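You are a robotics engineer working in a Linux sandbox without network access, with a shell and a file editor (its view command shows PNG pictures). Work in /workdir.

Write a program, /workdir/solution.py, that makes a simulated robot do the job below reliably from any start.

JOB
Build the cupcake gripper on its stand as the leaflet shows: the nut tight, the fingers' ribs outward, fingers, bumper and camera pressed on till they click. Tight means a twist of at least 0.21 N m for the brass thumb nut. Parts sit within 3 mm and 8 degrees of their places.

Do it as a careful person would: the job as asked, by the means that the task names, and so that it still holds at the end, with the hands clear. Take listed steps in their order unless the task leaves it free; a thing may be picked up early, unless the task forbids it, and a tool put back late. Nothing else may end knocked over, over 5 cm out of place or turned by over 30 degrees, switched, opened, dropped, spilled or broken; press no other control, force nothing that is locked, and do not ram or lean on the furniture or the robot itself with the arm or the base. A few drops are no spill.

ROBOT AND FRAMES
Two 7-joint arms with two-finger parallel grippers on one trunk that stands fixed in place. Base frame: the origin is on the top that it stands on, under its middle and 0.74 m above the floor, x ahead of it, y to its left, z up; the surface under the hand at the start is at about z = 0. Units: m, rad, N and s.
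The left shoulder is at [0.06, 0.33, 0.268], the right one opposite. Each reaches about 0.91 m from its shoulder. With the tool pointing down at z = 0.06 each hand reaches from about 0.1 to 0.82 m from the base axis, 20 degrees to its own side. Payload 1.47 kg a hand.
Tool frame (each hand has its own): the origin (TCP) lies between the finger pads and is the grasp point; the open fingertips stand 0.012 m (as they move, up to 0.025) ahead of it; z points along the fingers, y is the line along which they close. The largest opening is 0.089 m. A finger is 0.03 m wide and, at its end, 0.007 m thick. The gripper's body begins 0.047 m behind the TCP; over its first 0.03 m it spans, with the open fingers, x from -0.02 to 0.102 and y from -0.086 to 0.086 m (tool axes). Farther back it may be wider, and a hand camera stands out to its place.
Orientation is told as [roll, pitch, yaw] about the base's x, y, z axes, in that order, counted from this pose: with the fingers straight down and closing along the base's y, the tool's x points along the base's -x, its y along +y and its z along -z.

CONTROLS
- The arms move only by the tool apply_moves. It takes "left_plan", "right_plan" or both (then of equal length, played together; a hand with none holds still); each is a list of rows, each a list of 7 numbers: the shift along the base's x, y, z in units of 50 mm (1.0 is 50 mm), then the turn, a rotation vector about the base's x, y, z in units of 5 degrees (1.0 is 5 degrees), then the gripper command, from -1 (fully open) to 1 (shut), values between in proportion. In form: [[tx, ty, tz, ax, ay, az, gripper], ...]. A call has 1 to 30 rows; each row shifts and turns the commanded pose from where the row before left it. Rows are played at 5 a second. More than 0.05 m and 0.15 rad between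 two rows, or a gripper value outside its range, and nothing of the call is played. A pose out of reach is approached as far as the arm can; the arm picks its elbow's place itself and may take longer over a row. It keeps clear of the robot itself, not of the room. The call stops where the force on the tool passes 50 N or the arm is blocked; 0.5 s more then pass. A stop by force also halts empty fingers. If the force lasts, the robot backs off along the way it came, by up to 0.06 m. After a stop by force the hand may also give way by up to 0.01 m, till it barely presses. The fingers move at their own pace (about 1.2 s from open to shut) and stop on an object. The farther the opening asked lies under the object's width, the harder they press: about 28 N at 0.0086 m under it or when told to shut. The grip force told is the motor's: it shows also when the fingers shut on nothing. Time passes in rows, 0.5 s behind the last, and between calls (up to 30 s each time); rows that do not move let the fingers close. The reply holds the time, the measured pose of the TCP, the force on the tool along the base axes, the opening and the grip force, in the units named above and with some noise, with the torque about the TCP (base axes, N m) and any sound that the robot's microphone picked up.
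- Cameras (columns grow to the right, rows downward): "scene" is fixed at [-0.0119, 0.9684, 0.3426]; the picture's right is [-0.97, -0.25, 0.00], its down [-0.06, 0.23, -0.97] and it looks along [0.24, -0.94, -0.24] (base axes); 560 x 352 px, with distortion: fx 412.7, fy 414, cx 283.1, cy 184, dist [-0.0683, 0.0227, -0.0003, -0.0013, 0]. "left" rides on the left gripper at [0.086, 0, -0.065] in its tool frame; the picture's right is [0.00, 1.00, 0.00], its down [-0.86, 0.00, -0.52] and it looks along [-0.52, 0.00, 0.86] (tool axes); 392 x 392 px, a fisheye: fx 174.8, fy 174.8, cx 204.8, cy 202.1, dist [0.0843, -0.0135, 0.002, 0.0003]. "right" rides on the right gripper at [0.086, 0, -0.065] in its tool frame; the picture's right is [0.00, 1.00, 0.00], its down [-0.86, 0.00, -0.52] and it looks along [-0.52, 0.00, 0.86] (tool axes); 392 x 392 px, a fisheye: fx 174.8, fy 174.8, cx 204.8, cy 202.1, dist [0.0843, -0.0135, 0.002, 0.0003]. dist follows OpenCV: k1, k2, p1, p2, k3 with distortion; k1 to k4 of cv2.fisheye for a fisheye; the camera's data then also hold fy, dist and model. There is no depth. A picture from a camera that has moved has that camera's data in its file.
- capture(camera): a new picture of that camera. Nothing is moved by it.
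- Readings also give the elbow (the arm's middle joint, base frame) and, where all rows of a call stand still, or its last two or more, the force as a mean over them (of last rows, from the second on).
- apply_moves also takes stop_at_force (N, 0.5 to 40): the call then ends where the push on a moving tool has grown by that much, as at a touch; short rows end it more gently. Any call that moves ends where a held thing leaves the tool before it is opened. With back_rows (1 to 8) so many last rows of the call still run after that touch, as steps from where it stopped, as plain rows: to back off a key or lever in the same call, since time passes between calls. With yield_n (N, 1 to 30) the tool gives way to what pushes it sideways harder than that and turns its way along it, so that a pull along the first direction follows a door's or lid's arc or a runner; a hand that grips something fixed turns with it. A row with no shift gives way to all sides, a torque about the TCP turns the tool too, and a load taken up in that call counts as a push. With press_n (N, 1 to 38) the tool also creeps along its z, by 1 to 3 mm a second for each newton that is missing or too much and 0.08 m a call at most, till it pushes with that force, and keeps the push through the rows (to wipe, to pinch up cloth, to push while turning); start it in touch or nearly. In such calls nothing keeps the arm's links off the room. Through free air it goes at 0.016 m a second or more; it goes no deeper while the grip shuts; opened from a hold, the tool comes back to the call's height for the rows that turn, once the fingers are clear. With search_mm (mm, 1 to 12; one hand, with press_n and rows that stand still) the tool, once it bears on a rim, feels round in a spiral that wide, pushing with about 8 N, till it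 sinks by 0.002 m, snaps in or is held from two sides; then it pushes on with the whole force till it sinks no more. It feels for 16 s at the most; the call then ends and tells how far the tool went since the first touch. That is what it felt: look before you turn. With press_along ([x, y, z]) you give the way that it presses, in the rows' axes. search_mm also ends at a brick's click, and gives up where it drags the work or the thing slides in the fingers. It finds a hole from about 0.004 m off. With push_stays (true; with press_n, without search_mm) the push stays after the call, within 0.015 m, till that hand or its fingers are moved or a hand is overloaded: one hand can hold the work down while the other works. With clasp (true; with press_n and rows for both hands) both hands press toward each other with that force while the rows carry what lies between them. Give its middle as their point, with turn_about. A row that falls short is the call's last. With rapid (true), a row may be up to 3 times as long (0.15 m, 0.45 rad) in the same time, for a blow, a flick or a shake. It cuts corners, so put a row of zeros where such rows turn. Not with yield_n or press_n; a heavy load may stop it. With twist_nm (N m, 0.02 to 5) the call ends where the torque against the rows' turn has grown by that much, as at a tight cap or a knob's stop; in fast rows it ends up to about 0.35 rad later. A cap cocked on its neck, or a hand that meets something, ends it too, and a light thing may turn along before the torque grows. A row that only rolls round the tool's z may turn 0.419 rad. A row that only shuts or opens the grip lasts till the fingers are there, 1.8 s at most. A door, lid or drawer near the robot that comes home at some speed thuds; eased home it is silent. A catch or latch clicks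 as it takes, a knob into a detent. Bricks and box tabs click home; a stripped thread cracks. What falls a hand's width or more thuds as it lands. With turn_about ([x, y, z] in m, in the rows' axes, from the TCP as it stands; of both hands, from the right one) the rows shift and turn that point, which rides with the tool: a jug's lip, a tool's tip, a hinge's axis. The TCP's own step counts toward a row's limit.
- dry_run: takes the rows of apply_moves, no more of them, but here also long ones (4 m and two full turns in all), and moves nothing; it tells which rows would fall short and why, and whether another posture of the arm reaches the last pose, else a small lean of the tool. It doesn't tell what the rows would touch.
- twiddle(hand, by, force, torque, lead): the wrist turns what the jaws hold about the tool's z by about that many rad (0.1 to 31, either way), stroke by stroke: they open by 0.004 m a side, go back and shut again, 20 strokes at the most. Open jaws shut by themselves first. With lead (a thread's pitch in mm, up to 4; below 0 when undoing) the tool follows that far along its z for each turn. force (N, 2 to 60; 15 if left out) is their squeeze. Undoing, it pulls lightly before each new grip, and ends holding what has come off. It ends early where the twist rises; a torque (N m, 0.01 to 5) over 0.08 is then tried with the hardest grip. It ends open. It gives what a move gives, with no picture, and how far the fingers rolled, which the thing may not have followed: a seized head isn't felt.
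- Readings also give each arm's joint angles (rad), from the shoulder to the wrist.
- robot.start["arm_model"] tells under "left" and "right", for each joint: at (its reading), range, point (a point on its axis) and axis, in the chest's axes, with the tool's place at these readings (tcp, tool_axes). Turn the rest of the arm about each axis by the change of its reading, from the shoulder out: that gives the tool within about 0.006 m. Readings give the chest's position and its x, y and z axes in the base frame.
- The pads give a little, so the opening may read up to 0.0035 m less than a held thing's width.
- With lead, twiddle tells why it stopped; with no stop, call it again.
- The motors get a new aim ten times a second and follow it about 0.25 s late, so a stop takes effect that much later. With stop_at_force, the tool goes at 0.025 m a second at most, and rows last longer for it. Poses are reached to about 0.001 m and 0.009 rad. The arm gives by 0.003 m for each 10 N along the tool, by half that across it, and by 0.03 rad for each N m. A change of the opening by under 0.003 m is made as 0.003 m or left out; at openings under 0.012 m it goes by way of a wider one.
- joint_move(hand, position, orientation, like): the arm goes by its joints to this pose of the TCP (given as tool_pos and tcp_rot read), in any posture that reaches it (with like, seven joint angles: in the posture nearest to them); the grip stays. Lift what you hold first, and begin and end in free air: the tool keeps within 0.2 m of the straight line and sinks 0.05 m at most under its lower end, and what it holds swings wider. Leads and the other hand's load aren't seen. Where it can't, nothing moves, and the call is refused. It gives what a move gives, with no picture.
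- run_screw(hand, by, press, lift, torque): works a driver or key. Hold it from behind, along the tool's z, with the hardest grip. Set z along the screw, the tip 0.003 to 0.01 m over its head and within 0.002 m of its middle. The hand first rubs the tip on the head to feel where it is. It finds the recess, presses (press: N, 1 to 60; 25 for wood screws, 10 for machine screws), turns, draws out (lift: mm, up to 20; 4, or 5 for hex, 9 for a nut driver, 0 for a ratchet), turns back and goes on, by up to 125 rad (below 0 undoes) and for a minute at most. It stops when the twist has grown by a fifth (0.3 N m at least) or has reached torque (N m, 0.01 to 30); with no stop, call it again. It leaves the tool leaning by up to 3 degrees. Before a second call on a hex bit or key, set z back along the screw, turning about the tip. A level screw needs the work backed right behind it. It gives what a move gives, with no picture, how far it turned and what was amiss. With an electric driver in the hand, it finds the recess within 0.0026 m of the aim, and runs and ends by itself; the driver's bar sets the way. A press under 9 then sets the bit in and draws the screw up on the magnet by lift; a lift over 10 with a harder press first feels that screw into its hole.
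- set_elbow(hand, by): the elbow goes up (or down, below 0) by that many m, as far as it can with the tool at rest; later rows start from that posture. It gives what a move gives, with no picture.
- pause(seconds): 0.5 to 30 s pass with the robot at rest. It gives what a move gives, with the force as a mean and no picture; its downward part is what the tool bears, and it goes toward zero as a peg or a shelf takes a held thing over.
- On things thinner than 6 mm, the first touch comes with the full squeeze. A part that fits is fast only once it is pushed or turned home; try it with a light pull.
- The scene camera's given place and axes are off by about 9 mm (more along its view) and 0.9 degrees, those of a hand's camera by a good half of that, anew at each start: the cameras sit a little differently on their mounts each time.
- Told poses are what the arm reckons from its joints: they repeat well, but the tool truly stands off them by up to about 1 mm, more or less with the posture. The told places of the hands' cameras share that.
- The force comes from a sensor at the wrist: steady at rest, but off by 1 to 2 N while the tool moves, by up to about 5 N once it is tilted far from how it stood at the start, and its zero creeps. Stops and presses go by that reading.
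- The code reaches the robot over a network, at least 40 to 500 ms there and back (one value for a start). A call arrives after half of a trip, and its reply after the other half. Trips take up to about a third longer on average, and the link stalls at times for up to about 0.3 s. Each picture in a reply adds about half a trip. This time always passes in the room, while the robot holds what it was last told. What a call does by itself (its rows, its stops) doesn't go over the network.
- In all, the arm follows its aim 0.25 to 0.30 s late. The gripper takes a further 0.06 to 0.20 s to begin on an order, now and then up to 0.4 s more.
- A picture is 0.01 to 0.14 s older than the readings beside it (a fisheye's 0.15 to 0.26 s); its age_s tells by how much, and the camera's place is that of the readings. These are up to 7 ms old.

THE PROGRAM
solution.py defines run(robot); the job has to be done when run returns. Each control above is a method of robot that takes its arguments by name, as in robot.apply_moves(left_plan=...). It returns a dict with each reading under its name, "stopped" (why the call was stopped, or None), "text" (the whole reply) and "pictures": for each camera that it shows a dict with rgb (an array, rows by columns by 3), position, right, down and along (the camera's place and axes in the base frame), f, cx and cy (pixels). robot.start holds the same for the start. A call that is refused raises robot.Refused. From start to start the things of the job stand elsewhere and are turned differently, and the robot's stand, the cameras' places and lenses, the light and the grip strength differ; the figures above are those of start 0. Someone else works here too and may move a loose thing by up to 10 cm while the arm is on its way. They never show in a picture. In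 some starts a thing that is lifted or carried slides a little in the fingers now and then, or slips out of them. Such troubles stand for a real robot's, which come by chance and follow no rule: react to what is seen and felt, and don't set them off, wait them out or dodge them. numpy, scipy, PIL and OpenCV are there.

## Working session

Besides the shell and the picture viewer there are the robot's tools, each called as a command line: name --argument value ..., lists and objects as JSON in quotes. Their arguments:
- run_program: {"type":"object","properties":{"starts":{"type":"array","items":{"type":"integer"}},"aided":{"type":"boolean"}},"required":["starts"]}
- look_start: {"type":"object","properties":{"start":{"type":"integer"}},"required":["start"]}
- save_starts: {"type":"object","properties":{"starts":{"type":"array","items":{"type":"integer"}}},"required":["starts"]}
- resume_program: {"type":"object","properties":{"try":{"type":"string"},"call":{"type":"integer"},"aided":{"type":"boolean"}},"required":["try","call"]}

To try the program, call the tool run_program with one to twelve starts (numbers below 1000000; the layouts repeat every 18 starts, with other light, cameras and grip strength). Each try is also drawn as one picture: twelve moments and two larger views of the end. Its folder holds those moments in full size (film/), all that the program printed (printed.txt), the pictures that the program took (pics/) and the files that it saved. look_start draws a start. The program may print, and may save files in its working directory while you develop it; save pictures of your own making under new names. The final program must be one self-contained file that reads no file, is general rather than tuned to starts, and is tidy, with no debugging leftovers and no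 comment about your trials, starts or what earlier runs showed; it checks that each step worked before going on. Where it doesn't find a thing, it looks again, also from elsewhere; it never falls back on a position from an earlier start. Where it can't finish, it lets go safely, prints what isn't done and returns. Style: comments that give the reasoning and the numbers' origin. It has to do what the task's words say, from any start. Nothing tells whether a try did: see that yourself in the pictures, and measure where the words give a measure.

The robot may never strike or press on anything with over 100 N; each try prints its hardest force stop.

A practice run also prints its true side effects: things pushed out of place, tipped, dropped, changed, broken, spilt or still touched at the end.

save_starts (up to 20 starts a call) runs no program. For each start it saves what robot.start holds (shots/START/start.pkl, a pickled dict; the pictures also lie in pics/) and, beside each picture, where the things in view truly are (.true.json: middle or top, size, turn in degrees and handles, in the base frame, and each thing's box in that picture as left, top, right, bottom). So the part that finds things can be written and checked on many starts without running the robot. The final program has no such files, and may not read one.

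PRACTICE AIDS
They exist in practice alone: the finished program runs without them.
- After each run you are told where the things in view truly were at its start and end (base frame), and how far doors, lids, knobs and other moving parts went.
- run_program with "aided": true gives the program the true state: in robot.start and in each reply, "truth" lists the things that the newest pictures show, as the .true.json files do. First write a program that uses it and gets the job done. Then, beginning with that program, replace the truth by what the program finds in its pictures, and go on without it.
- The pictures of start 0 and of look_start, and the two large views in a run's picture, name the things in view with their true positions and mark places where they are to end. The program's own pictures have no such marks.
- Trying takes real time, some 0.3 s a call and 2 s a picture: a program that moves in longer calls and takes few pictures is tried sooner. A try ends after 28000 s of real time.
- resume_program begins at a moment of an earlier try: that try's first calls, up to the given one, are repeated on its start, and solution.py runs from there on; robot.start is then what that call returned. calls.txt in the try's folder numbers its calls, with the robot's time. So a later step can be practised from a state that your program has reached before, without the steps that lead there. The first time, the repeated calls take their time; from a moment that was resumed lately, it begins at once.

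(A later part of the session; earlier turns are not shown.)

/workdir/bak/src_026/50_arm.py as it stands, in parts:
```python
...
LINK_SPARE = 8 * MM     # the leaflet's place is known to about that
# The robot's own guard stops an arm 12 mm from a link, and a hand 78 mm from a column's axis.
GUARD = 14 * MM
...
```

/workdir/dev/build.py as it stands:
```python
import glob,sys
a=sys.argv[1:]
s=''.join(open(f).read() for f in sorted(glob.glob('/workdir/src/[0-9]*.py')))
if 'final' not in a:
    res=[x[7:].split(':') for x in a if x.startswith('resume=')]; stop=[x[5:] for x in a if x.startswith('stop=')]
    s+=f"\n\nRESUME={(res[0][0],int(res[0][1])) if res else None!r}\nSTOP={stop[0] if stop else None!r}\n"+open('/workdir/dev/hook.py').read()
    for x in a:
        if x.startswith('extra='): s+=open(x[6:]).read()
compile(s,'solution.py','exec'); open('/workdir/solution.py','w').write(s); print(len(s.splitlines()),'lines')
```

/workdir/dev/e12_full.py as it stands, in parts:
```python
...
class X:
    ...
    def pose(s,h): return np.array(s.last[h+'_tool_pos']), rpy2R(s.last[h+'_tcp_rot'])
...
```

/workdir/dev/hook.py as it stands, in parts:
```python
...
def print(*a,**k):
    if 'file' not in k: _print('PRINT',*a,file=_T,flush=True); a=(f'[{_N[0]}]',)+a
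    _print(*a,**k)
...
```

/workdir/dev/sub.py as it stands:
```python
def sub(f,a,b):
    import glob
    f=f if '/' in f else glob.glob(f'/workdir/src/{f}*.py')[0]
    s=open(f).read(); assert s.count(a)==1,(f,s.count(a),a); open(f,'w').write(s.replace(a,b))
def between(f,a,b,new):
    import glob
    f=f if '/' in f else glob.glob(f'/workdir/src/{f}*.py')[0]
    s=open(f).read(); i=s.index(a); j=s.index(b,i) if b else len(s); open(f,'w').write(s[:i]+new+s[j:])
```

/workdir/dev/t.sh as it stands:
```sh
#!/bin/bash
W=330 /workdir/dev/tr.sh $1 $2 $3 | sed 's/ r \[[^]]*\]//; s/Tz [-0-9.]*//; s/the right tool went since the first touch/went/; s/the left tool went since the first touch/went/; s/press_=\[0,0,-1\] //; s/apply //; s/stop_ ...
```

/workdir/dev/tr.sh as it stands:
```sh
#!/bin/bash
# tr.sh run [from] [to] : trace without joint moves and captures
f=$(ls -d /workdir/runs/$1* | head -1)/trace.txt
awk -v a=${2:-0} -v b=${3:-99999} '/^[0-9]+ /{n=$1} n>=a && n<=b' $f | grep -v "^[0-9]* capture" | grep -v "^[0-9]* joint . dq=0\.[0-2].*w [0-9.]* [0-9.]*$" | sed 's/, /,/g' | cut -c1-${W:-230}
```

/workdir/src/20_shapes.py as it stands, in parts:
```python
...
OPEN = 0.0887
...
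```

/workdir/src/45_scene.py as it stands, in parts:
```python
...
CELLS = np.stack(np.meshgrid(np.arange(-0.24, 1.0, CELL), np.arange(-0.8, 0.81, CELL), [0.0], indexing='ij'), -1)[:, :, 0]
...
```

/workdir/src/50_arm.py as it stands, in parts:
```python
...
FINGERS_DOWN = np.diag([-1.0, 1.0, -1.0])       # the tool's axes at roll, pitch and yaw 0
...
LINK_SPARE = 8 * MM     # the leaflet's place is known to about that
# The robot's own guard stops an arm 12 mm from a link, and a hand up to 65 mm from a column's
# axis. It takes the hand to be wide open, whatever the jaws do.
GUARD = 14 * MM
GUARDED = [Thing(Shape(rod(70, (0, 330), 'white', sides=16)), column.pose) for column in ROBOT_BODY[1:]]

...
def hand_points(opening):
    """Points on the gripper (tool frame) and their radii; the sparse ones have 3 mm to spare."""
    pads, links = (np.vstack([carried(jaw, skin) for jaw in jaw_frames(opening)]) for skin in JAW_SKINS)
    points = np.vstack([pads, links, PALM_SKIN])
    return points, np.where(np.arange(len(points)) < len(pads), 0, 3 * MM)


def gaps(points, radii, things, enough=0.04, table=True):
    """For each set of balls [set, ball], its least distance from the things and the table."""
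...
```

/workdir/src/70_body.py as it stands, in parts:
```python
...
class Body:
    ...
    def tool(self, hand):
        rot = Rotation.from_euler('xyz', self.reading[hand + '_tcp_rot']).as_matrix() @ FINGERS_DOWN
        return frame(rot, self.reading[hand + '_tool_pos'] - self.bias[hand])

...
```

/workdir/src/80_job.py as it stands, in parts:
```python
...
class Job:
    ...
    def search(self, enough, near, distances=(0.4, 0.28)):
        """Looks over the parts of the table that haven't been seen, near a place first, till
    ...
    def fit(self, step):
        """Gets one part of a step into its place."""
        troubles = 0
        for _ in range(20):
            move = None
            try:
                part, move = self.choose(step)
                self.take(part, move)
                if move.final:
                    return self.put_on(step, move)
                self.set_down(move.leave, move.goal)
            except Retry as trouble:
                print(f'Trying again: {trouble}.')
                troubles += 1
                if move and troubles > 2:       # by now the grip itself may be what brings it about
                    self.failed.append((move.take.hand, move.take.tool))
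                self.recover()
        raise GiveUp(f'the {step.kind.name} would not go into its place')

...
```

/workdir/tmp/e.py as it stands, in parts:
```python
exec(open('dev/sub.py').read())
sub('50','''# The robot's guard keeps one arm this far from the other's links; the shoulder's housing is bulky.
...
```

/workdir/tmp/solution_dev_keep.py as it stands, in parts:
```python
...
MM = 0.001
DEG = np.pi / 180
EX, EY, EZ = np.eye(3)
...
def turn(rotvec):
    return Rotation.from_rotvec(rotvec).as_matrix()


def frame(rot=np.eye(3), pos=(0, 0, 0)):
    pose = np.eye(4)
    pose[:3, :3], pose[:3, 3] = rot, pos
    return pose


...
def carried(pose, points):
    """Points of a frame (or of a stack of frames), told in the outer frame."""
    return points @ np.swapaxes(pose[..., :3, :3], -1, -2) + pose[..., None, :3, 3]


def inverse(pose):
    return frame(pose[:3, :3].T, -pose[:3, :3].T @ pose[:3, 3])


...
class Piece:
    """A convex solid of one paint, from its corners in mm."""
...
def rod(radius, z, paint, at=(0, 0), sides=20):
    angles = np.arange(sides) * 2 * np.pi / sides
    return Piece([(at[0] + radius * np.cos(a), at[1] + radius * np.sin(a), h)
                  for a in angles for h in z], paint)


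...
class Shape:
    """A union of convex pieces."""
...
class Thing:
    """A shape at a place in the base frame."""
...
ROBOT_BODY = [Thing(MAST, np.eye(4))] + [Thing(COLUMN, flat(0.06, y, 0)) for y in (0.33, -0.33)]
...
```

```bash
cd /workdir; export OMP_NUM_THREADS=1; cat >> tmp/short.py <<'EOF'
        if 'start52' in d or 'start46' in d:
            P=hand_points(OPEN)[0]; W=carried(tool,P); rad=np.hypot(W[:,0]-.06,W[:,1]+.33); k=rad.argmin(); print('       nearest',(P[k]*1000).round(),(W[k]*1000).round(),'%.0f'%(rad[k]*1000),'axes',tool[:3,:3].T.round(2).tolist(), 'col in tool',(carried(inverse(tool),np.array([[.06,-.33,0],[.06,-.33,.1]]))*1000).round().tolist())
EOF
python3 tmp/short.py | grep -B2 nearest | cut -c1-250; grep -n "start46\|blocked" runs/024_start46/trace.txt | cut -c1-420
```

```text
024_start46 290 l [ 197. -281.   88.] [ 1.1  0.7  0.4  1.5 -0.3  1.  -0.3] mast link 131 2 [138. 184. 442.] hand 186 othercol 51 blocked
     now hand 10 body 8
       nearest [  8.  90. -62.] [ 108. -264.  150.] 81 axes [[-0.27, -0.96, 0.0], [-0.96, 0.27, 0.01], [-0.01, -0.0, -1.0]] col in tool [[84.0, 118.0, 89.0], [84.0, 118.0, -11.0]]
024_start46 295 l [ 211. -271.   98.] [ 1.3  0.6  0.   1.5 -0.   1.   2.6] mast link 107 2 [ 99. 181. 453.] hand 153 othercol 67 blocked
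     now hand 29 body 20
       nearest [ -8. -90. -62.] [ 123. -250.  161.] 102 axes [[0.32, 0.95, 0.01], [0.95, -0.32, -0.01], [-0.0, 0.01, -1.0]] col in tool [[-105.0, -124.0, 98.0], [-104.0, -125.0, -2.0]]
--
026_start52 294 l [ 183. -325.   62.] [ 1.3  0.7 -0.   1.5  0.5  0.7  1.8] mast link 95 2 [103. 163. 436.] hand 193 othercol 71  3: the arm would meet the robot's body; shor
     now hand 16 body 18
       nearest [-15. -51.  12.] [ 133. -302.   55.] 79 axes [[0.66, 0.66, -0.35], [0.71, -0.71, -0.0], [-0.24, -0.24, -0.94]] col in tool [[-63.0, -84.0, 89.0], [-98.0, -84.0, -5.0]]
026_start52 320 r [ 167. -342.   38.] [-0.1 -0.3  0.   3.  -0.   1.  -0. ] mast link 161 1 [  65. -248.  268.] hand 239 othercol 452  1: the arm would meet the robot's body; shor
     now hand 10 body 24
       nearest [-15. -44.  12.] [ 148. -297.   37.] 93 axes [[0.82, -0.0, -0.58], [-0.0, -1.0, 0.0], [-0.58, -0.0, -0.82]] col in tool [[-65.0, -12.0, 93.0], [-123.0, -11.0, 11.0]]
370:290 apply l stop_a=15 n=6 d=[-49.7, -24.3, -34.4] g=-0.35 p [196.6, -281.3, 88.0] r [0.3, 0.2, 74.1] F [-0.2, 0.0, 0.0] Tz -0.01 w 60.0 0.1 stops so far: 1 stopped in row 5 (left hand): the arm was blocked (arm near the other arm)
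371:PRINT Trying again: the left arm stopped on its way: stopped in row 5 (left hand): the arm was blocked (arm near the other arm); the commanded pose is now the measured one.
378:295 joint l dq=0.09 q=[1.3, 0.6, 0.0, 1.5, -0.0, 1.0, 2.6] p [211.3, -271.0, 98.5] r [-0.3, 0.5, -108.6] F [-1.7, -0.4, -1.4] Tz 0.0 w 60.0 0.1 stops so far: 2 stopped (left hand): the arm was blocked (arm near the other arm)
379:PRINT Trying again: the left arm stopped on its way: stopped (left hand): the arm was blocked (arm near the other arm); the commanded pose is now the measured one.
```

```bash
cd /workdir; export OMP_NUM_THREADS=1; cat > tmp/ed.py <<'EOF'
exec(open('dev/sub.py').read())
sub('50',"""# The robot's own guard stops an arm 12 mm from a link, and a hand up to 65 mm from a column's
# axis. It takes the hand to be wide open, whatever the jaws do.
GUARD = 14 * MM
GUARDED = [Thing(Shape(rod(70, (0, 330), 'white', sides=16)), column.pose) for column in ROBOT_BODY[1:]]""",
"""# The robot's own guard stops an arm 12 mm from a link. It keeps a hand, which it takes to be wide
# open, up to 68 mm from a column's axis, and out of a dome of 98 mm round its foot.
GUARD = 14 * MM
DOME = Piece([(98 * np.cos(up) * np.cos(a), 98 * np.cos(up) * np.sin(a), 98 * np.sin(up))
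              for a in np.arange(0, 360, 15) * DEG for up in np.array([0, 15, 30, 45]) * DEG], 'white')
GUARDED = [Thing(Shape(rod(68, (0, 330), 'white', sides=16), DOME), column.pose) for column in ROBOT_BODY[1:]]""")
EOF
python3 tmp/ed.py; python3 dev/build.py; python3 tmp/short.py | grep -v nearest | paste - - | cut -c1-50,170-220; cat > tmp/okg.py <<'EOF'
exec(open('dev/rep.py').read())
import os,re
P,Rr=(v[::2] for v in hand_points(OPEN))
for d in sorted(glob.glob('runs/02[0346]_*')):
    if not os.path.exists(d+'/trace.txt'): continue
    for l in open(d+'/trace.txt'):
        if l[0].isdigit() and ' p [' in l and 'out of reach' not in l:
            p=np.array(eval(re.search(r' p (\[.*?\])',l).group(1)))*MM
            if min(np.hypot(p[0]-.06,p[1]-s) for s in (.33,-.33))>.2 or p[2]>.2: continue
            r=np.array(eval(re.search(r' r (\[.*?\])',l).group(1)))*DEG
            tool=frame(Rotation.from_euler('xyz',r).as_matrix()@FINGERS_DOWN,p)
            g=gaps(carried(tool[None],P),Rr,GUARDED,table=False)[0]
            if g<4*MM and ('n=3 d=[0.0, 0.0, 0.0]' in l): print(d[5:],l.split()[0],l.split()[2],(p*1000).round(),(r/DEG).round(),'%.0f'%(g*1000))
EOF
python3 tmp/okg.py
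```

```text
2235 lines
020_start23 244 l [ 176. -250.   48.] [ 1.2  0.6   shor	     now hand -7 body 18
020_start24 145 l [ 192. -278.   46.] [ 1.3  0.7  shor	     now hand -0 body 11
023_start33 96 l [  97. -189.  135.] [1.5 0.3 0.      now hand -5 body 15
023_start34 263 l [ 181. -325.   60.] [ 1.3  0.7 -shor	     now hand 2 body 17
023_start34 285 r [ 167. -340.   40.] [-0.  -0.3  ody; shor	     now hand 11 body 23
023_start41 202 l [ 175. -251.   50.] [ 1.2  0.6   shor	     now hand -8 body 18
024_start34 285 l [ 181. -326.   60.] [ 1.3  0.7 -shor	     now hand 2 body 17
024_start34 310 r [ 167. -340.   38.] [-0.  -0.2  ody; shor	     now hand 10 body 27
024_start46 290 l [ 197. -281.   88.] [ 1.1  0.7  
024_start46 295 l [ 211. -271.   98.] [ 1.3  0.6  
026_start51 65 l [  95. -189.  136.] [ 1.5  0.3  0 shor	     now hand -6 body 14
026_start52 294 l [ 183. -325.   62.] [ 1.3  0.7 -shor	     now hand 4 body 18
026_start52 320 r [ 167. -342.   38.] [-0.1 -0.3  ody; shor	     now hand 10 body 26
026_start59 178 l [ 173. -251.   49.] [ 1.2  0.6   head	     now hand -9 body 16
026_start60 328 l [ 195. -267.   47.] [1.3 1.  0.    now hand -7 body 6
020_start20 473 r [ 190. -283.   32.] [ -0.  46. -46.] -6
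020_start23 242 l [ 176. -250.   89.] [  0.  -0. 105.] -7
020_start23 261 l [ 175. -252.   29.] [ 0. -0. 90.] 1
020_start24 132 l [ 193. -278.  101.] [ -0.  -0. 140.] 0
020_start24 159 l [ 194. -280.   34.] [ -0.  10. -40.] -3
020_start28 238 l [ 192. -285.   25.] [-1. -0. 75.] -1
023_start30 541 r [ 25. 186.  93.] [-1. 46.  9.] -24
023_start30 548 r [ 23. 187.  33.] [-0. 46.  9.] -25
023_start31 484 l [ 147. -226.   33.] [  0. -36. -52.] -8
023_start33 111 l [  99. -199.   35.] [  -0.  -10. -172.] -10
023_start35 267 l [110. 436.  34.] [  -0.  -35. -150.] -12
023_start41 200 l [ 177. -251.   90.] [  0.   0. 105.] -7
023_start41 218 l [ 173. -250.   29.] [-0.  0. 90.] 1
023_start42 123 l [ 192. -278.  100.] [  0.   0. 141.] 1
023_start42 149 l [ 193. -280.   35.] [ -0.  10. -41.] -4
024_start35 131 l [109. 435.  34.] [   0.  -35. -145.] -9
024_start38 190 r [162. 269.  35.] [  0. -10. 114.] -11
024_start38 530 r [ 190. -283.   32.] [ -0.  46. -46.] -6
024_start45 176 l [ 158. -219.   51.] [  0.   0. 120.] -1
024_start45 181 l [ 158. -219.  101.] [  0.   0. 120.] -2
024_start45 186 l [ 158. -219.   41.] [ -0.   0. 121.] -3
026_start48 383 r [ 24. 187.  93.] [-0. 46. 10.] -25
026_start48 393 r [ 24. 188.  34.] [   0.  -46. -171.] -24
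026_start49 478 l [ 147. -226.   33.] [  0. -36. -52.] -8
026_start51 80 l [  98. -198.   35.] [  -0.  -10. -173.] -10
026_start53 163 l [110. 436.  33.] [  -0.  -35. -151.] -12
026_start56 466 r [ 190. -281.   32.] [ -0.  46. -46.] -6
026_start59 176 l [ 175. -250.   90.] [ -0.  -0. 105.] -8
026_start59 192 l [ 173. -251.   29.] [ 0.  0. 90.] 1
026_start60 142 l [ 193. -277.  101.] [ -0.  -0. 141.] 0
026_start60 167 l [ 194. -279.   35.] [  0.  10. -40.] -3
026_start60 245 l [ 190. -259.   44.] [ -0.   0. 120.] -12
026_start60 249 l [ 190. -260.  101.] [  0.   0. 119.] -11
026_start60 342 l [ 188. -254.   33.] [ -0. -20. -62.] -9
```

```bash
cd /workdir; export OMP_NUM_THREADS=1; cat > tmp/gfit.py <<'EOF'
exec(open('dev/rep.py').read())
import os,re
ok=[];bad=[]
for d in sorted(glob.glob('runs/02[0346]_*')):
    if not os.path.exists(d+'/trace.txt'): continue
    for l in open(d+'/trace.txt'):
        if l[0].isdigit() and ' p [' in l:
            p=np.array(eval(re.search(r' p (\[.*?\])',l).group(1)))*MM
            if min(np.hypot(p[0]-.06,p[1]-s) for s in (.33,-.33))>.2 or p[2]>.2: continue
            r=np.array(eval(re.search(r' r (\[.*?\])',l).group(1)))*DEG; w=float(re.search(r' w ([\d.]+)',l).group(1))*MM
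            tool=frame(Rotation.from_euler('xyz',r).as_matrix()@FINGERS_DOWN,p)
            (bad if 'out of reach' in l else ok).append((d[5:]+':'+l.split()[0],tool,w))
c=np.array([.06,-.33]); pr=[]
def T(ang,z,yaw,d): return frame(turn(yaw*DEG*EZ)@FINGERS_DOWN,np.r_[c+(d+2)*MM*np.array([np.cos(ang*DEG),np.sin(ang*DEG)]),z])
for l in [l.split() for l in open('runs/029_start60/printed.txt') if l[:2] in('22','50')]:
    for t in l[2:]:
        yaw,d=t.split(':')
        if float(l[1])<.1: pr.append((t,T(float(l[0]),float(l[1]),float(yaw),float(d[:-1])),.043))
def G(tool,w,R,foot,fh,by,br):
    P,Rr=(v[::2] for v in hand_points(w)); P=np.vstack([P,[[0,by*MM,0],[0,-by*MM,0]]]); Rr=np.r_[Rr,br*MM,br*MM]
    return gaps(carried(tool[None],P),Rr,S,table=False)[0]*1000
for par in [(75,76,1,0,0),(70,82,40,60,10),(70,84,42,60,11),(68,84,42,60,13),(70,90,45,55,14)]:
    S=[Thing(Shape(rod(par[0],(0,330),'white',sides=16),rod(par[1],(0,par[2]),'white',sides=16)),col.pose) for col in ROBOT_BODY[1:]]
    print(par); o=np.array([G(t,w,*par) for _,t,w in ok]); print(' ok<1.4:',(o<1.4).sum(),'of',len(o),'worst',np.sort(o)[:12].round())
    print(' bad',np.array([G(t,w,*par) for _,t,w in bad]).round().astype(int).tolist())
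    g=np.array([G(t,w,*par) for _,t,w in pr]); print(' probe',np.percentile(g,[0,25,50,75,100]).round())
print([n for n,_,_ in bad])
EOF
python3 tmp/gfit.py
```

```text
(75, 76, 1, 0, 0)
 ok<1.4: 16 of 1414 worst [-8. -8. -7. -4. -3. -1. -1.  0.  0.  0.  1.  1.]
 bad [6, 6, 6, 6, -12, -9, 12, 12, 12, 10, 5, 5, 5, 11, 12, 12, 11, -13, -9, 13, 13, 13, 10, 4, 4, 4, 6]
 probe [-22. -15. -11.  -4.   9.]
(70, 82, 40, 60, 10)
 ok<1.4: 104 of 1414 worst [-13. -13. -13. -13. -12.  -8.  -8.  -7.  -5.  -5.  -5.  -5.]
 bad [-2, -3, -3, 2, -7, -4, 10, 10, 10, 3, 0, -1, -1, 10, 11, 11, 4, -8, -4, 11, 11, 11, 4, -1, -1, -1, -3]
 probe [-18. -10.  -6.  -2.   7.]
(70, 84, 42, 60, 11)
 ok<1.4: 153 of 1414 worst [-16. -16. -16. -16. -15. -11. -11. -10.  -8.  -8.  -8.  -8.]
 bad [-5, -6, -6, -1, -7, -4, 7, 7, 7, 1, -3, -4, -4, 7, 8, 8, 2, -8, -4, 8, 8, 8, 2, -4, -4, -4, -6]
 probe [-18. -11.  -7.  -3.   7.]
(68, 84, 42, 60, 13)
 ok<1.4: 188 of 1414 worst [-18. -18. -18. -18. -17. -13. -13. -12. -10. -10. -10. -10.]
 bad [-7, -8, -8, -3, -5, -2, 5, 5, 5, 1, -5, -6, -6, 5, 6, 6, 2, -6, -2, 6, 6, 6, 2, -6, -6, -6, -8]
 probe [-16.  -9.  -6.  -3.   9.]
(70, 90, 45, 55, 14)
 ok<1.4: 215 of 1414 worst [-20. -20. -20. -20. -20. -17. -17. -16. -13. -13. -13. -13.]
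 bad [-11, -12, -12, -6, -7, -4, 1, 1, 1, -4, -9, -10, -10, 1, 2, 2, -4, -8, -4, 3, 2, 2, -4, -10, -10, -10, -10]
 probe [-18. -12.  -8.  -5.   7.]
['020_start23:244', '020_start23:245', '020_start23:246', '020_start24:145', '023_start33:96', '023_start33:99', '023_start34:263', '023_start34:264', '023_start34:265', '023_start34:285', '023_start41:202', '023_start41:203', '023_start41:204', '024_start34:285', '024_start34:286', '024_start34:287', '024_start34:310', '026_start51:65', '026_start51:68', '026_start52:294', '026_start52:295', '026_start52:296', '026_start52:320', '026_start59:178', '026_start59:179', '026_start59:180', '026_start60:328']
```

```bash
cd /workdir; dev/t.sh 026_start60 135 470 | grep -v "^[0-9]* [lr] " | cut -c1-190 | head -90
```

```text
    ~ mount@[191.0,-275.9,19.0] y-39 r0 d0.20 by 15.7  truth[0.0,-0.1,0.0] yaw-40.0 tilt0
CHOSE mount@[191.0,-275.9,19.0] y-39 r0 d0.20 left pinch0 lean0 open44 cost0.6/0.4 final=True goal[290.7,-124.5,68.0] cpu23
    ~ mount@[190.6,-275.8,19.0] y-40 r0 d0.17 by 0.8  truth[0.4,-0.2,0.0] yaw-40.0 tilt0
    ~ disc@[291.2,-295.4,4.5] y0 r0 d0.17 by 0.3  truth[0.8,-0.6,0.5] yaw0.0 tilt0
    ~ camera@[162.6,-333.7,12.0] y-6 r1 d0.18 by 0.6  truth[0.4,-0.3,-0.0] yaw-5.0 tilt90
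    ~ mount@[190.7,-276.0,19.0] y-40 r0 d0.17 by 0.2  truth[0.3,-0.0,0.0] yaw-40.0 tilt0
    ~ disc@[291.4,-295.4,4.5] y0 r0 d0.17 by 0.1  truth[0.6,-0.6,0.5] yaw0.0 tilt0
    ~ camera@[162.3,-333.5,12.0] y-6 r1 d0.18 by 0.5  truth[0.7,-0.5,-0.0] yaw-5.0 tilt90
PRINT Trying again: the arm fell short.
STATE 149 mount
CHOSE mount@[190.7,-276.0,19.0] y-40 r0 d0.17 left pinch0 lean0 open44 cost0.8/0.5 final=True goal[289.5,-34.5,68.0] cpu26
    ~ mount@[191.1,-275.9,19.0] y-41 r0 d0.17 by 0.7  truth[-0.1,-0.1,0.0] yaw-40.0 tilt0
    ~ camera@[163.5,-333.5,12.0] y-6 r1 d0.20 by 1.2  truth[-0.5,-0.5,-0.0] yaw-5.0 tilt90
    ~ mount@[191.3,-275.6,19.0] y-40 r0 d0.17 by 0.5  truth[-0.3,-0.4,0.0] yaw-40.0 tilt0
    ~ camera@[163.4,-332.9,12.0] y-6 r1 d0.20 by 0.7  truth[-0.4,-1.1,-0.0] yaw-5.0 tilt90
PRINT Trying again: the arm fell short.
STATE 158 mount
CHOSE mount@[191.3,-275.6,19.0] y-40 r0 d0.17 left pinch0 lean10 open44 cost1.1/0.5 final=False goal[342.4,141.4,0.0] cpu28
    ~ mount@[191.1,-276.0,19.0] y-40 r0 d0.17 by 0.4  truth[-0.1,-0.0,0.0] yaw-40.0 tilt0
    ~ camera@[163.0,-333.7,12.0] y-6 r1 d0.19 by 1.2  truth[-0.0,-0.3,-0.0] yaw-5.0 tilt90
    HELD mount@[340.0,140.5,69.1] y30 r0 d0.00 tilt0  truth[0.0,0.5,-0.1] yaw30.0 tilt1
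    ~ mount@[340.7,140.7,19.0] y29 r0 d0.17 by 1.3  truth[0.3,-0.7,0.0] yaw30.0 tilt0
STATE 177 mount
CHOSE mount@[340.7,140.7,19.0] y29 r0 d0.17 right pinch0 lean0 open44 cost0.1/0.5 final=True goal[289.5,-34.5,68.0] cpu30
    ~ mount@[382.0,295.1,19.0] y-121 r0 d0.19 by 1.2  truth[-0.0,-0.1,0.0] yaw-121.0 tilt0
    ~ mount@[340.6,140.4,19.0] y29 r0 d0.17 by 0.5  truth[0.4,-0.4,0.0] yaw30.0 tilt0
    HELD mount@[289.5,-37.1,108.2] y91 r0 d0.00 tilt0  truth[0.5,-0.9,-0.2] yaw91.0 tilt0
INSPECT True mount@[290.2,-37.2,87.0] y90 r0 d0.17 [0.9 1. ]  truth[-0.2,-0.8,0.0] yaw91.0 tilt0 hub hub@[290.1,-79.5,73.5] y-0 r0 d0.16  truth[-0.1,-0.5,0.5] yaw90.0 til
STATE 202 mount
CHOSE mount@[89.2,55.5,19.0] y18 r0 d0.16 right pinch0 lean0 open44 cost1.1/0.1 final=False goal[342.7,140.0,0.0] cpu33
    ~ mount@[88.7,55.0,19.0] y17 r0 d0.17 by 0.8  truth[0.3,-0.0,0.0] yaw19.0 tilt0
    HELD mount@[340.6,139.4,69.2] y-0 r0 d0.00 tilt0  truth[0.4,0.6,-0.2] yaw0.0 tilt0
    ~ bumper@[396.4,12.2,8.5] y0 r0 d0.20 by 0.7  truth[-0.4,-2.2,0.5] yaw50.0 tilt0
    ~ mount@[338.7,140.7,19.0] y0 r0 d0.17 by 1.1  truth[1.3,-0.7,0.0] yaw0.0 tilt0
STATE 219 mount
CHOSE mount@[338.7,140.7,19.0] y0 r0 d0.17 left pinch0 lean0 open44 cost0.8/0.4 final=True goal[289.9,-124.5,68.0] cpu36
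    ~ mount@[339.5,140.6,19.0] y-0 r0 d0.17 by 0.8  truth[0.5,-0.6,0.0] yaw0.0 tilt0
    HELD mount@[289.5,-121.6,108.1] y-90 r0 d0.00 tilt0  truth[-0.5,-0.4,-3.1] yaw-90.0 tilt1
PRINT Trying again: the mount has slid by 20 mm in the jaws.
    HELD mount@[179.7,-240.0,69.0] y-60 r0 d0.00 tilt0  truth[10.3,-18.0,-3.0] yaw-60.0 tilt1
    ~ disc@[291.9,-295.0,4.5] y0 r0 d0.17 by 0.7  truth[0.1,-1.0,0.5] yaw0.0 tilt0
    ~ camera@[162.7,-333.7,12.0] y-6 r1 d0.16 by 0.4  truth[0.3,-0.3,-0.0] yaw-5.0 tilt90
    ~ disc@[291.3,-295.1,4.5] y0 r0 d0.18 by 0.6  truth[0.7,-0.9,0.5] yaw0.0 tilt0
    ~ camera@[162.0,-333.7,12.0] y-6 r1 d0.17 by 0.9  truth[1.0,-0.3,-0.0] yaw-5.0 tilt90
    ~ mount@[189.8,-257.2,19.0] y-61 r0 d0.19 by 20.0  truth[0.2,-0.8,0.0] yaw-60.0 tilt0
STATE 247 mount
CHOSE mount@[189.8,-257.2,19.0] y-61 r0 d0.19 left pinch0 lean0 open44 cost0.0/0.4 final=True goal[289.9,-124.5,68.0] cpu40
    ~ disc@[291.2,-295.3,4.5] y0 r0 d0.18 by 0.2  truth[0.8,-0.7,0.5] yaw0.0 tilt0
    ~ camera@[161.8,-333.8,12.0] y-6 r1 d0.17 by 0.4  truth[1.2,-0.2,-0.0] yaw-5.0 tilt90
    ~ mount@[189.7,-257.2,19.0] y-61 r0 d0.17 by 0.1  truth[0.3,-0.8,0.0] yaw-60.0 tilt0
    ~ disc@[291.3,-295.0,4.5] y0 r0 d0.18 by 0.2  truth[0.7,-1.0,0.5] yaw0.0 tilt0
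    ~ camera@[162.2,-333.7,12.0] y-6 r1 d0.17 by 0.5  truth[0.8,-0.3,-0.0] yaw-5.0 tilt90
    ~ mount@[189.8,-257.2,19.0] y-61 r0 d0.17 by 0.3  truth[0.2,-0.8,0.0] yaw-60.0 tilt0
PRINT Trying again: the arm fell short.
STATE 256 mount
CHOSE mount@[189.8,-257.2,19.0] y-61 r0 d0.17 left pinch0 lean0 open44 cost1.3/0.5 final=True goal[245.1,-79.3,68.0] cpu42
    ~ nut@[269.0,-192.5,8.0] y0 r0 d0.20 by 1.2  truth[1.0,-1.5,-0.0] yaw-84.0 tilt0
    ~ mount@[189.9,-256.6,19.0] y-61 r0 d0.17 by 0.8  truth[0.1,-1.4,0.0] yaw-60.0 tilt0
    ~ nut@[269.5,-193.7,8.0] y0 r0 d0.20 by 1.2  truth[0.5,-0.3,-0.0] yaw-84.0 tilt0
    ~ mount@[190.6,-257.2,19.0] y-60 r0 d0.17 by 1.5  truth[-0.6,-0.8,0.0] yaw-60.0 tilt0
PRINT Trying again: the arm fell short.
STATE 267 mount
CHOSE mount@[190.6,-257.2,19.0] y-60 r0 d0.17 left pinch0 lean10 open44 cost2.1/0.5 final=False goal[342.4,141.4,0.0] cpu44
    ~ nut@[269.4,-193.2,8.0] y0 r0 d0.20 by 0.5  truth[0.6,-0.8,-0.0] yaw-84.0 tilt0
    ~ mount@[190.4,-257.0,19.0] y-60 r0 d0.17 by 0.4  truth[-0.4,-1.0,0.0] yaw-60.0 tilt0
    ~ nut@[269.2,-193.1,8.0] y0 r0 d0.20 by 0.2  truth[0.8,-0.9,-0.0] yaw-84.0 tilt0
    ~ mount@[190.3,-256.6,19.0] y-60 r0 d0.17 by 0.4  truth[-0.3,-1.4,0.0] yaw-60.0 tilt0
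PRINT Trying again: the arm fell short.
STATE 277 mount
CHOSE mount@[190.3,-256.6,19.0] y-60 r0 d0.17 left pinch0 lean10 open44 cost0.7/0.0 final=False goal[342.4,138.6,0.0] cpu46
    ~ disc@[291.6,-295.1,4.5] y0 r0 d0.16 by 0.3  truth[0.4,-0.9,0.5] yaw0.0 tilt0
    ~ camera@[163.1,-333.9,12.0] y-6 r1 d0.16 by 1.1  truth[-0.1,-0.1,-0.0] yaw-5.0 tilt90
    ~ mount@[190.2,-256.9,19.0] y-61 r0 d0.17 by 0.8  truth[-0.2,-1.1,-0.0] yaw-60.0 tilt0
    ~ disc@[291.3,-295.1,4.5] y0 r0 d0.16 by 0.3  truth[0.7,-0.9,0.5] yaw0.0 tilt0
    ~ camera@[162.8,-333.7,12.0] y-6 r1 d0.16 by 0.3  truth[0.2,-0.3,-0.0] yaw-5.0 tilt90
    ~ mount@[190.0,-257.4,19.0] y-61 r0 d0.17 by 0.8  truth[0.0,-0.6,0.0] yaw-60.0 tilt0
PRINT Trying again: the arm fell short.
STATE 288 mount
CHOSE mount@[190.0,-257.4,19.0] y-61 r0 d0.17 left pinch0 lean10 open44 cost1.3/0.1 final=False goal[338.6,142.4,0.0] cpu49
    ~ nut@[269.0,-193.5,8.0] y0 r0 d0.19 by 0.5  truth[1.0,-0.5,-0.0] yaw-84.0 tilt0
    ~ mount@[189.9,-256.8,19.0] y-61 r0 d0.17 by 0.8  truth[0.1,-1.2,-0.0] yaw-60.0 tilt0
    ~ nut@[269.0,-193.6,8.0] y0 r0 d0.19 by 0.1  truth[1.0,-0.4,-0.0] yaw-84.0 tilt0
    ~ mount@[190.3,-256.9,19.0] y-60 r0 d0.17 by 0.9  truth[-0.3,-1.1,-0.0] yaw-60.0 tilt0
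PRINT Trying again: the arm fell short.
STATE 298 mount
CHOSE mount@[190.3,-256.9,19.0] y-60 r0 d0.17 left pinch0 lean10 open44 cost0.3/0.5 final=False goal[340.0,142.8,0.0] cpu51
    ~ disc@[291.0,-295.3,4.5] y0 r0 d0.18 by 0.4  truth[1.0,-0.7,0.5] yaw0.0 tilt0
    ~ camera@[161.3,-334.0,12.0] y-6 r1 d0.17 by 1.6  truth[1.7,0.0,-0.0] yaw-5.0 tilt90
    ~ mount@[189.8,-257.1,19.0] y-61 r0 d0.17 by 1.0  truth[0.2,-0.9,0.0] yaw-60.0 tilt0
    ~ disc@[291.4,-295.1,4.5] y0 r0 d0.18 by 0.5  truth[0.6,-0.9,0.5] yaw0.0 tilt0
```

```bash
cd /workdir; cp bak/src_026/50_arm.py src/50_arm.py; cat src/45_scene.py
```

```text
# --------------------------------------------------------------------------
# What is known of the table
# --------------------------------------------------------------------------

CELL = 0.02
CELLS = np.stack(np.meshgrid(np.arange(-0.24, 1.0, CELL), np.arange(-0.8, 0.81, CELL), [0.0], indexing='ij'), -1)[:, :, 0]
SIGHT_RANGE = 0.6       # from farther off the nut is under 8 pixels wide
WORKPLACE = 0.62        # radius about the stand; beyond it are other tables, with other jobs' parts
SURE = 0.95             # a part's outline matches by up to 0.94 in a wrong rest too
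CLOSE = 0.27            # from nearer than this a part's place is good to 1 or 2 mm


class Scene:
    """The fixed things and the parts, kept up to date with every picture."""

    def __init__(self):
        self.stand = self.leaflet = self.board = None
        self.parts = []
        self.seen = np.zeros(CELLS.shape[:2], bool)     # searched for parts
        self.bare = np.zeros(CELLS.shape[:2], bool)     # seen to be table top

    def things(self, *without):
        fixed = [self.stand, self.board] + ([self.leaflet, Thing(BENCH, self.leaflet.pose)] if self.leaflet else [])
        return ROBOT_BODY + [t for t in fixed + self.parts if t and t not in without]

    def of_kind(self, kind, fitted=None):
        return [p for p in self.parts if p.kind is kind and fitted in (None, p.fitted)]

    def all_fitted(self, kind):
        return len(self.of_kind(kind, fitted=True)) == kind.count

    def missing(self):
        return [kind for kind in KINDS.values() if len(self.of_kind(kind)) < kind.count]

    def in_range(self, points):
        return np.linalg.norm((points - self.stand.middle)[..., :2], axis=-1) < WORKPLACE

    def update(self, view):
        if self.board is None:
            self.board = find_board([view], self.things())
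        for part in [p for p in self.parts if not p.fitted]:
            if self.all_fitted(part.kind) or not self.follow(part, view):
                self.parts.remove(part)
        self.discover(view)

    def forget_doubtful(self, part):
        """A shadow, or a finger's black foot, is now and then taken for a part. Those next to a
        part that overlap it or are one too many are forgotten; a near look finds real ones again."""
        for other in [p for p in self.parts if p is not part and not p.fitted]:
            gap = other.distance(carried(part.pose, part.kind.skin)).min()
            if gap < -2 * MM or (gap < 0.08 and len(self.of_kind(other.kind)) > other.kind.count):
                self.parts.remove(other)

    def sight(self, view, kind, spot, without=None, level=0.0):
        return Sight(view, spot, kind.shape.radius + 0.03, kind.paints, self.things(without), level)

    def follow(self, part, view):
        """Corrects a part's pose by a view; False if that shows it isn't there."""
        kind, distance = part.kind, np.linalg.norm(part.middle - view.eye)
        if distance > SIGHT_RANGE or (part.middle - view.eye) @ view.pose[:3, 2] < 0.3 * distance:
            return True
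        sight = self.sight(view, kind, part.middle, part)
        match, visible = sight.agreement(kind.shape, part.pose)
        distance /= min(1, visible + 0.3)       # a view of half of it is worth less
        if visible < 0.4 or distance > max(part.seen_from, 0.2):
            return visible * (0.45 - match) < 0.15      # the more of it shows, the better it has to match
        pose = refine([sight], kind.shape, part.pose, freedoms_of(kind, part.pose))[0]
        refined = sight.agreement(kind.shape, pose, strict=True)[0]
        if match < 0.6 or (refined > 0.88 and part.apart(pose) > 4 * MM):       # it has been moved
            part.sights = []
        # One picture can mislead: from afar, end-on, in shade or with a glint. So which way round
        # the part lies is decided anew, together with the best near picture so far.
        sights = [sight] + part.sights
        if refined < SURE or distance < 0.8 * part.seen_from:
            pose = self.recognise(sights, kind, part.middle, [kind.rest_of(part.pose)] if part.handled else kind.usual)
        if pose is None:        # what was only made out from afar has to stand up to a near look
            return visible * (0.6 - match) < 0.15 and not distance < CLOSE < part.seen_from
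        part.pose, part.seen_from = kind.twin(pose, part.pose), distance
        if distance < CLOSE:
            part.sights = [max(sights, key=lambda s: s.agreement(kind.shape, pose)[0])]
        return True

    def follow_hub(self, view):
        """The hub has about 2 degrees of play on the stand, and all that is on it turns along."""
        riders, axis = [p for p in self.parts if p.fitted and p.kind.name != 'camera'], self.stand.pose
        whole = Shape(*[Piece(carried(inverse(axis) @ p.pose, piece.corners) / MM, piece.paint)
                        for p in riders for piece in p.shape.pieces])
        sight = Sight(view, riders[0].middle, 0.095, ['orange'], self.things(*riders), riders[0].pose[2, 3])
        pose = refine([sight], whole, axis)[0]
        play = yaw_of(inverse(axis) @ pose)
        if sight.agreement(whole, pose)[0] > 0.55 and abs(play) < 6 * DEG:
            for rider in riders:
                rider.pose = axis @ flat(0, 0, play) @ inverse(axis) @ rider.pose

    def shows_fitted(self, part, view):
        """False if a view shows that a fitted part isn't in its place."""
        self.follow_hub(view)
        sight = self.sight(view, part.kind, part.middle, part, level=part.pose[2, 3] + 0.012)
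        match, visible = sight.agreement(part.shape, part.pose)
        return match > 0.5 or visible < 0.2

    def recognise(self, sights, kind, spot, rests):
        """The pose of a part near a spot, or None; the first picture is the newest.
        Rests other than those given must fit clearly better."""
        pose, cost = identify(sights, kind, spot, rests)
        others = [r for r in range(len(kind.rests)) if r not in rests]
        near = np.linalg.norm(spot - sights[0].patch.view.eye) < CLOSE
        if others and 0.45 < sights[0].agreement(kind.shape, pose, strict=True)[0] < (SURE if near else 0.7):
            other, other_cost = identify(sights, kind, spot, others)
            pose = other if other_cost < 0.7 * cost else pose
        match, visible = sights[0].agreement(kind.shape, pose, strict=True)
        return pose if match > 0.7 and visible > 0.45 else None

    def discover(self, view):
        """Looks for new parts: about as much paint as one or a few would show, with table around it."""
        patch, free = map_of(view, 12 * MM, view.eye[2] / 200, self.things())
        points = patch.points(*np.indices(free.shape)[::-1])
        free &= (np.linalg.norm(points - view.eye, axis=-1) < SIGHT_RANGE) & self.in_range(points)
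        table, blue = (patch.evidence(paint) > 0.5 for paint in ('table', 'blue'))
        self.note_cells(patch, free, table)
        for kind in KINDS.values():
            if self.all_fitted(kind):
                continue
            labels, _ = ndimage.label(ndimage.binary_opening(free & (patch.evidence(kind.paints[0]) > 0.5)))
            for index in np.nonzero(np.bincount(labels.ravel())[1:] * patch.step ** 2 > 0.15 * kind.shape.radius ** 2)[0]:
                blob = labels == index + 1
                away = cv2.distanceTransform((~blob).astype(np.uint8), cv2.DIST_L2, 3) * patch.step
                around = free & (away > 6 * MM) & (away < 25 * MM)
                if blob.sum() * patch.step ** 2 > 10 * kind.shape.radius ** 2 or table[around].sum() < 0.5 * around.sum() + 5:
                    continue
                if kind.name == 'camera' and (free & blue)[away < 6 * MM].sum() > 0.1 * blob.sum():     # a finger's foot
                    continue
                spot = patch.points(*np.argwhere(blob & free).mean(0)[::-1]) if (blob & free).any() else None
                pose = None if spot is None else self.recognise([self.sight(view, kind, spot)], kind, spot, kind.usual)
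                if pose is not None and gaps(carried(pose[None], kind.skin), 0, self.things(), table=False)[0] > -8 * MM:
                    self.parts.append(Part(kind, pose, max(np.linalg.norm(spot - view.eye), 0.2)))
                    free &= ~patch.cover(self.parts[-1:], 4 * MM)

    def note_cells(self, patch, free, table):
        cols, rows = np.round(patch.spots(CELLS.reshape(-1, 3) + 12 * MM * EZ)).astype(int).T
        inside = (np.minimum(cols, rows) >= 0) & (np.maximum(cols, rows) < patch.size)
        whole = cv2.distanceTransform(free.astype(np.uint8), cv2.DIST_L2, 3) * patch.step > CELL / 2
        for cells, mask in ((self.seen, whole), (self.bare, free & table)):
            cells.ravel()[inside] |= mask[rows[inside], cols[inside]]

    def clearance(self, *without):
        """How far each cell is from the nearest thing, up to 0.13 m."""
        points = CELLS.reshape(-1, 1, 3) + 8 * MM * EZ
        return gaps(points, 0, self.things(*without), 0.13, table=False).reshape(CELLS.shape[:2])

    def free_spots(self, part):
        """Other places to set a part down: on the table, with room around them, near the stand."""
        room = self.clearance(part)
        on_table = ndimage.binary_erosion(ndimage.binary_fill_holes(self.bare | (room < 0.04)), iterations=3)
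        scores = room - 0.25 * np.linalg.norm(CELLS - self.stand.pose[:3, 3], axis=-1)
        good = on_table & (room > part.kind.shape.radius + 0.015) & (CELLS[..., 0] > 0.15) \
            & (np.linalg.norm(CELLS, axis=-1) < 0.65) & (np.linalg.norm(CELLS - part.middle, axis=-1) > 0.05)
        spots = []
        for cell in CELLS[good][np.argsort(-scores[good])]:
            if len(spots) < 6 and all(np.linalg.norm(cell - spot) > 0.09 for spot in spots):
                spots.append(cell)
        return spots
```

```bash
cd /workdir; export OMP_NUM_THREADS=1; cat > tmp/ed.py <<'EOF'
exec(open('dev/sub.py').read())
sub('45','''        """Other places to set a part down: on the table, with room around them, near the stand."""''',
'''        """Other places to set a part down: on the table, with room around them, near the stand.
        Those within 0.2 m of a column come last, since the robot's guard may keep a hand from them."""''')
sub('45','''        scores = room - 0.25 * np.linalg.norm(CELLS - self.stand.pose[:3, 3], axis=-1)
''','''        cramped = sum(np.linalg.norm(CELLS - column.pose[:3, 3], axis=-1) < 0.2 for column in ROBOT_BODY[1:])
        scores = room - 0.25 * np.linalg.norm(CELLS - self.stand.pose[:3, 3], axis=-1) - 0.3 * cramped
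''')
sub('80',"for _ in range(20):\n            move = None","for _ in range(30):\n            move = None")
sub('50',"a hand 78 mm from a column's axis","a hand about 75 mm from a column's axis")
EOF
python3 tmp/ed.py; python3 dev/build.py; dev/t.sh 026_start55 262 345 | grep -v "^    ~" | cut -c1-200 | head -90
```

```text
2234 lines
262 r s4 n=8 d=[0.1,-0.1,-17.2] p [339.7,-79.0,151.4] F [-0.1,0.0,0.5]  w 31.6 27.7 stopped in row 5: FORCE
263 r press_=8 n=6 p [340.5,-78.9,151.4] F [-1.7,-1.1,7.9]  w 31.6 28.3
264 r press_=20 search=3 n=6 p [339.0,-81.6,142.1] F [0.6,0.4,1.1]  w 31.6 27.7 went: [-0.0015,-0.0029,-0.0094] heard: snap stopped in row 6: it sank and bears again,or i
265 r n=3 p [339.0,-81.6,142.1] F [0.0,-0.1,-0.2]  w 48.4 0.0
266 r n=5 d=[0.0,0.0,60.0] p [338.5,-81.5,201.8] F [0.1,0.4,0.0]  w 48.4 0.1
INSPECT True bumper@[339.5,-80.0,122.5] y44 r0 d0.18 [0.96 1.  ]  truth[0.5,-0.0,0.5] yaw-154.0 tilt0 hub hub@[339.5,-80.0,73.5] y91 r0 d0.17  truth[0.5,1.0,0.5] yaw1.0 t
STATE 267 finger
CHOSE finger@[220.0,-1.5,11.2] y58 r2 d0.25 right pinch1 lean0 open44 cost1.2/0.7 final=False goal[363.1,134.7,12.3] cpu33
271 r n=3 p [195.0,17.8,86.5] F [0.1,-0.1,0.0]  w 44.5 0.0
273 r s5 n=5 d=[0.4,-0.1,-47.4] p [195.7,17.4,39.8] F [0.2,-0.1,-0.2]  w 44.5 0.1
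274 r s5 n=2 d=[-0.3,0.3,-0.7] p [194.9,18.4,39.1] F [0.1,0.1,-0.3]  w 44.5 0.1
275 r s5 n=2 d=[0.5,-0.7,0.0] p [195.8,17.6,38.9] F [0.2,0.4,-0.3]  w 44.5 0.1
276 r s5 n=5 d=[-0.4,0.1,-11.8] p [195.5,17.3,30.0] F [0.1,-0.1,0.3]  w 44.5 0.1 stopped in row 5: FORCE
277 r n=5 d=[-0.1,0.4,57.1] p [195.6,17.6,86.8] F [0.0,0.1,-0.5]  w 44.5 0.0
PRINT Trying again: the hand touched something on its way in.
STATE 278 finger
CHOSE finger@[220.3,-1.6,11.2] y58 r2 d0.19 left pinch1 lean0 open44 cost1.8/1.3 final=False goal[345.3,83.1,12.3] cpu35
289 l s5 n=5 d=[2.1,-0.5,-48.1] p [196.9,15.8,39.6] F [0.3,0.4,-0.7]  w 44.5 0.1
290 l s5 n=2 d=[-2.0,1.1,-0.5] p [195.2,17.4,38.2] F [0.4,0.1,-0.8]  w 44.5 0.1
291 l s5 n=2 d=[-0.3,-0.5,0.9] p [194.9,16.4,39.3] F [0.4,0.1,-0.6]  w 44.5 0.2
292 l s5 n=6 d=[-0.0,0.5,-12.2] p [194.7,17.1,30.1] F [0.2,-0.3,-0.1]  w 44.5 0.2 stopped in row 6: FORCE
293 l n=5 d=[0.2,-0.2,57.0] p [194.4,17.7,87.0] F [0.3,-0.3,-0.9]  w 44.5 0.0
PRINT Trying again: the hand touched something on its way in.
STATE 294 finger
CHOSE finger@[220.6,-0.9,11.2] y58 r2 d0.19 right pinch1 lean0 open44 cost1.3/0.7 final=False goal[348.0,121.5,12.3] cpu37
305 r s5 n=5 d=[-0.3,-0.3,-47.6] p [194.6,18.1,39.6] F [0.2,-0.2,-0.3]  w 44.5 0.0
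306 r s5 n=2 d=[0.9,-0.1,-0.5] p [196.2,18.0,39.0] F [0.2,-0.3,-0.4]  w 44.5 0.1
307 r s5 n=2 d=[-0.7,0.0,0.1] p [196.1,18.0,39.0] F [0.0,-0.3,-0.2]  w 44.5 0.1
308 r s5 n=5 d=[-0.6,0.0,-11.9] p [194.5,18.1,29.5] F [0.1,-0.2,-0.3]  w 44.5 0.0 stopped in row 5: FORCE
309 r n=5 d=[1.0,-0.1,57.6] p [196.2,18.1,86.9] F [0.3,-0.7,0.0]  w 44.5 0.0
PRINT Trying again: the hand touched something on its way in.
STATE 310 finger
CHOSE finger@[219.5,-2.8,11.2] y56 r2 d0.16 left pinch1 lean0 open44 cost1.6/1.2 final=False goal[341.5,102.7,12.3] cpu39
322 l s5 n=5 d=[1.5,-0.3,-47.9] p [196.1,16.5,38.8] F [0.1,0.2,-1.1]  w 44.5 0.1
323 l s5 n=2 d=[-1.1,-0.2,0.3] p [195.2,15.7,39.1] F [0.2,-0.1,-1.3]  w 44.5 0.1
324 l s5 n=2 d=[-0.2,0.6,0.0] p [194.6,16.7,39.6] F [0.4,0.0,-0.9]  w 44.5 0.2
325 l s5 n=6 d=[0.4,-0.4,-12.5] p [195.0,15.7,26.7] F [0.4,-0.1,-1.0]  w 44.5 0.0
326 l s5 n=2 d=[0.0,0.6,0.4] p [195.9,16.4,26.9] F [0.4,-0.7,-0.7]  w 44.5 0.0
327 l s5 n=2 d=[-0.9,-0.1,0.2] p [194.4,16.6,28.0] F [0.1,-0.2,-0.8]  w 44.5 0.1
328 l n=3 p [194.2,16.8,28.1] F [0.8,-0.1,0.2]  w 17.9 27.9
329 l n=5 d=[0.8,-0.5,59.0] p [195.5,15.8,87.2] F [0.5,-0.2,-0.9]  w 17.9 28.2
    HELD finger@[380.3,100.0,59.8] y90 r2 d0.00 tilt92  truth[0.7,1.0,0.2] yaw90.0 tilt92
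334 l s5 n=4 d=[-0.3,0.1,-40.6] p [347.8,102.8,36.2] F [0.2,0.3,-1.2]  w 17.9 28.3
335 l s3 n=9 d=[-0.2,-0.5,-11.2] p [347.7,101.8,28.2] F [0.2,0.2,-0.1]  w 17.9 28.1 stopped in row 8: FORCE
336 l n=3 p [347.7,101.8,28.1] F [0.5,0.1,-0.8]  w 40.0 0.1
337 l n=5 d=[0.0,0.0,60.0] p [347.7,101.6,88.3] F [0.5,0.1,-0.7]  w 40.0 0.0
STATE 338 finger
CHOSE finger@[380.5,99.5,11.2] y90 r2 d0.16 left pinch1 lean26 open44 cost0.2/1.6 final=False goal[421.3,257.7,0.0] cpu42
340 l n=3 p [394.7,101.8,87.6] F [0.5,0.8,-0.2]  w 43.9 0.1
342 l s5 n=5 d=[-21.6,-0.3,-43.0] p [372.5,101.7,45.0] F [0.5,1.0,-0.6]  w 43.9 0.0
343 l s5 n=2 d=[0.6,-0.2,-0.4] p [373.4,101.3,45.0] F [0.2,1.1,-0.2]  w 43.9 0.0
344 l s5 n=6 d=[-5.5,0.2,-11.2] p [368.1,101.4,33.5] F [0.6,1.2,0.0]  w 43.9 0.1
345 l n=3 p [368.5,101.1,34.5] F [1.3,1.1,2.4]  w 17.9 27.9
```

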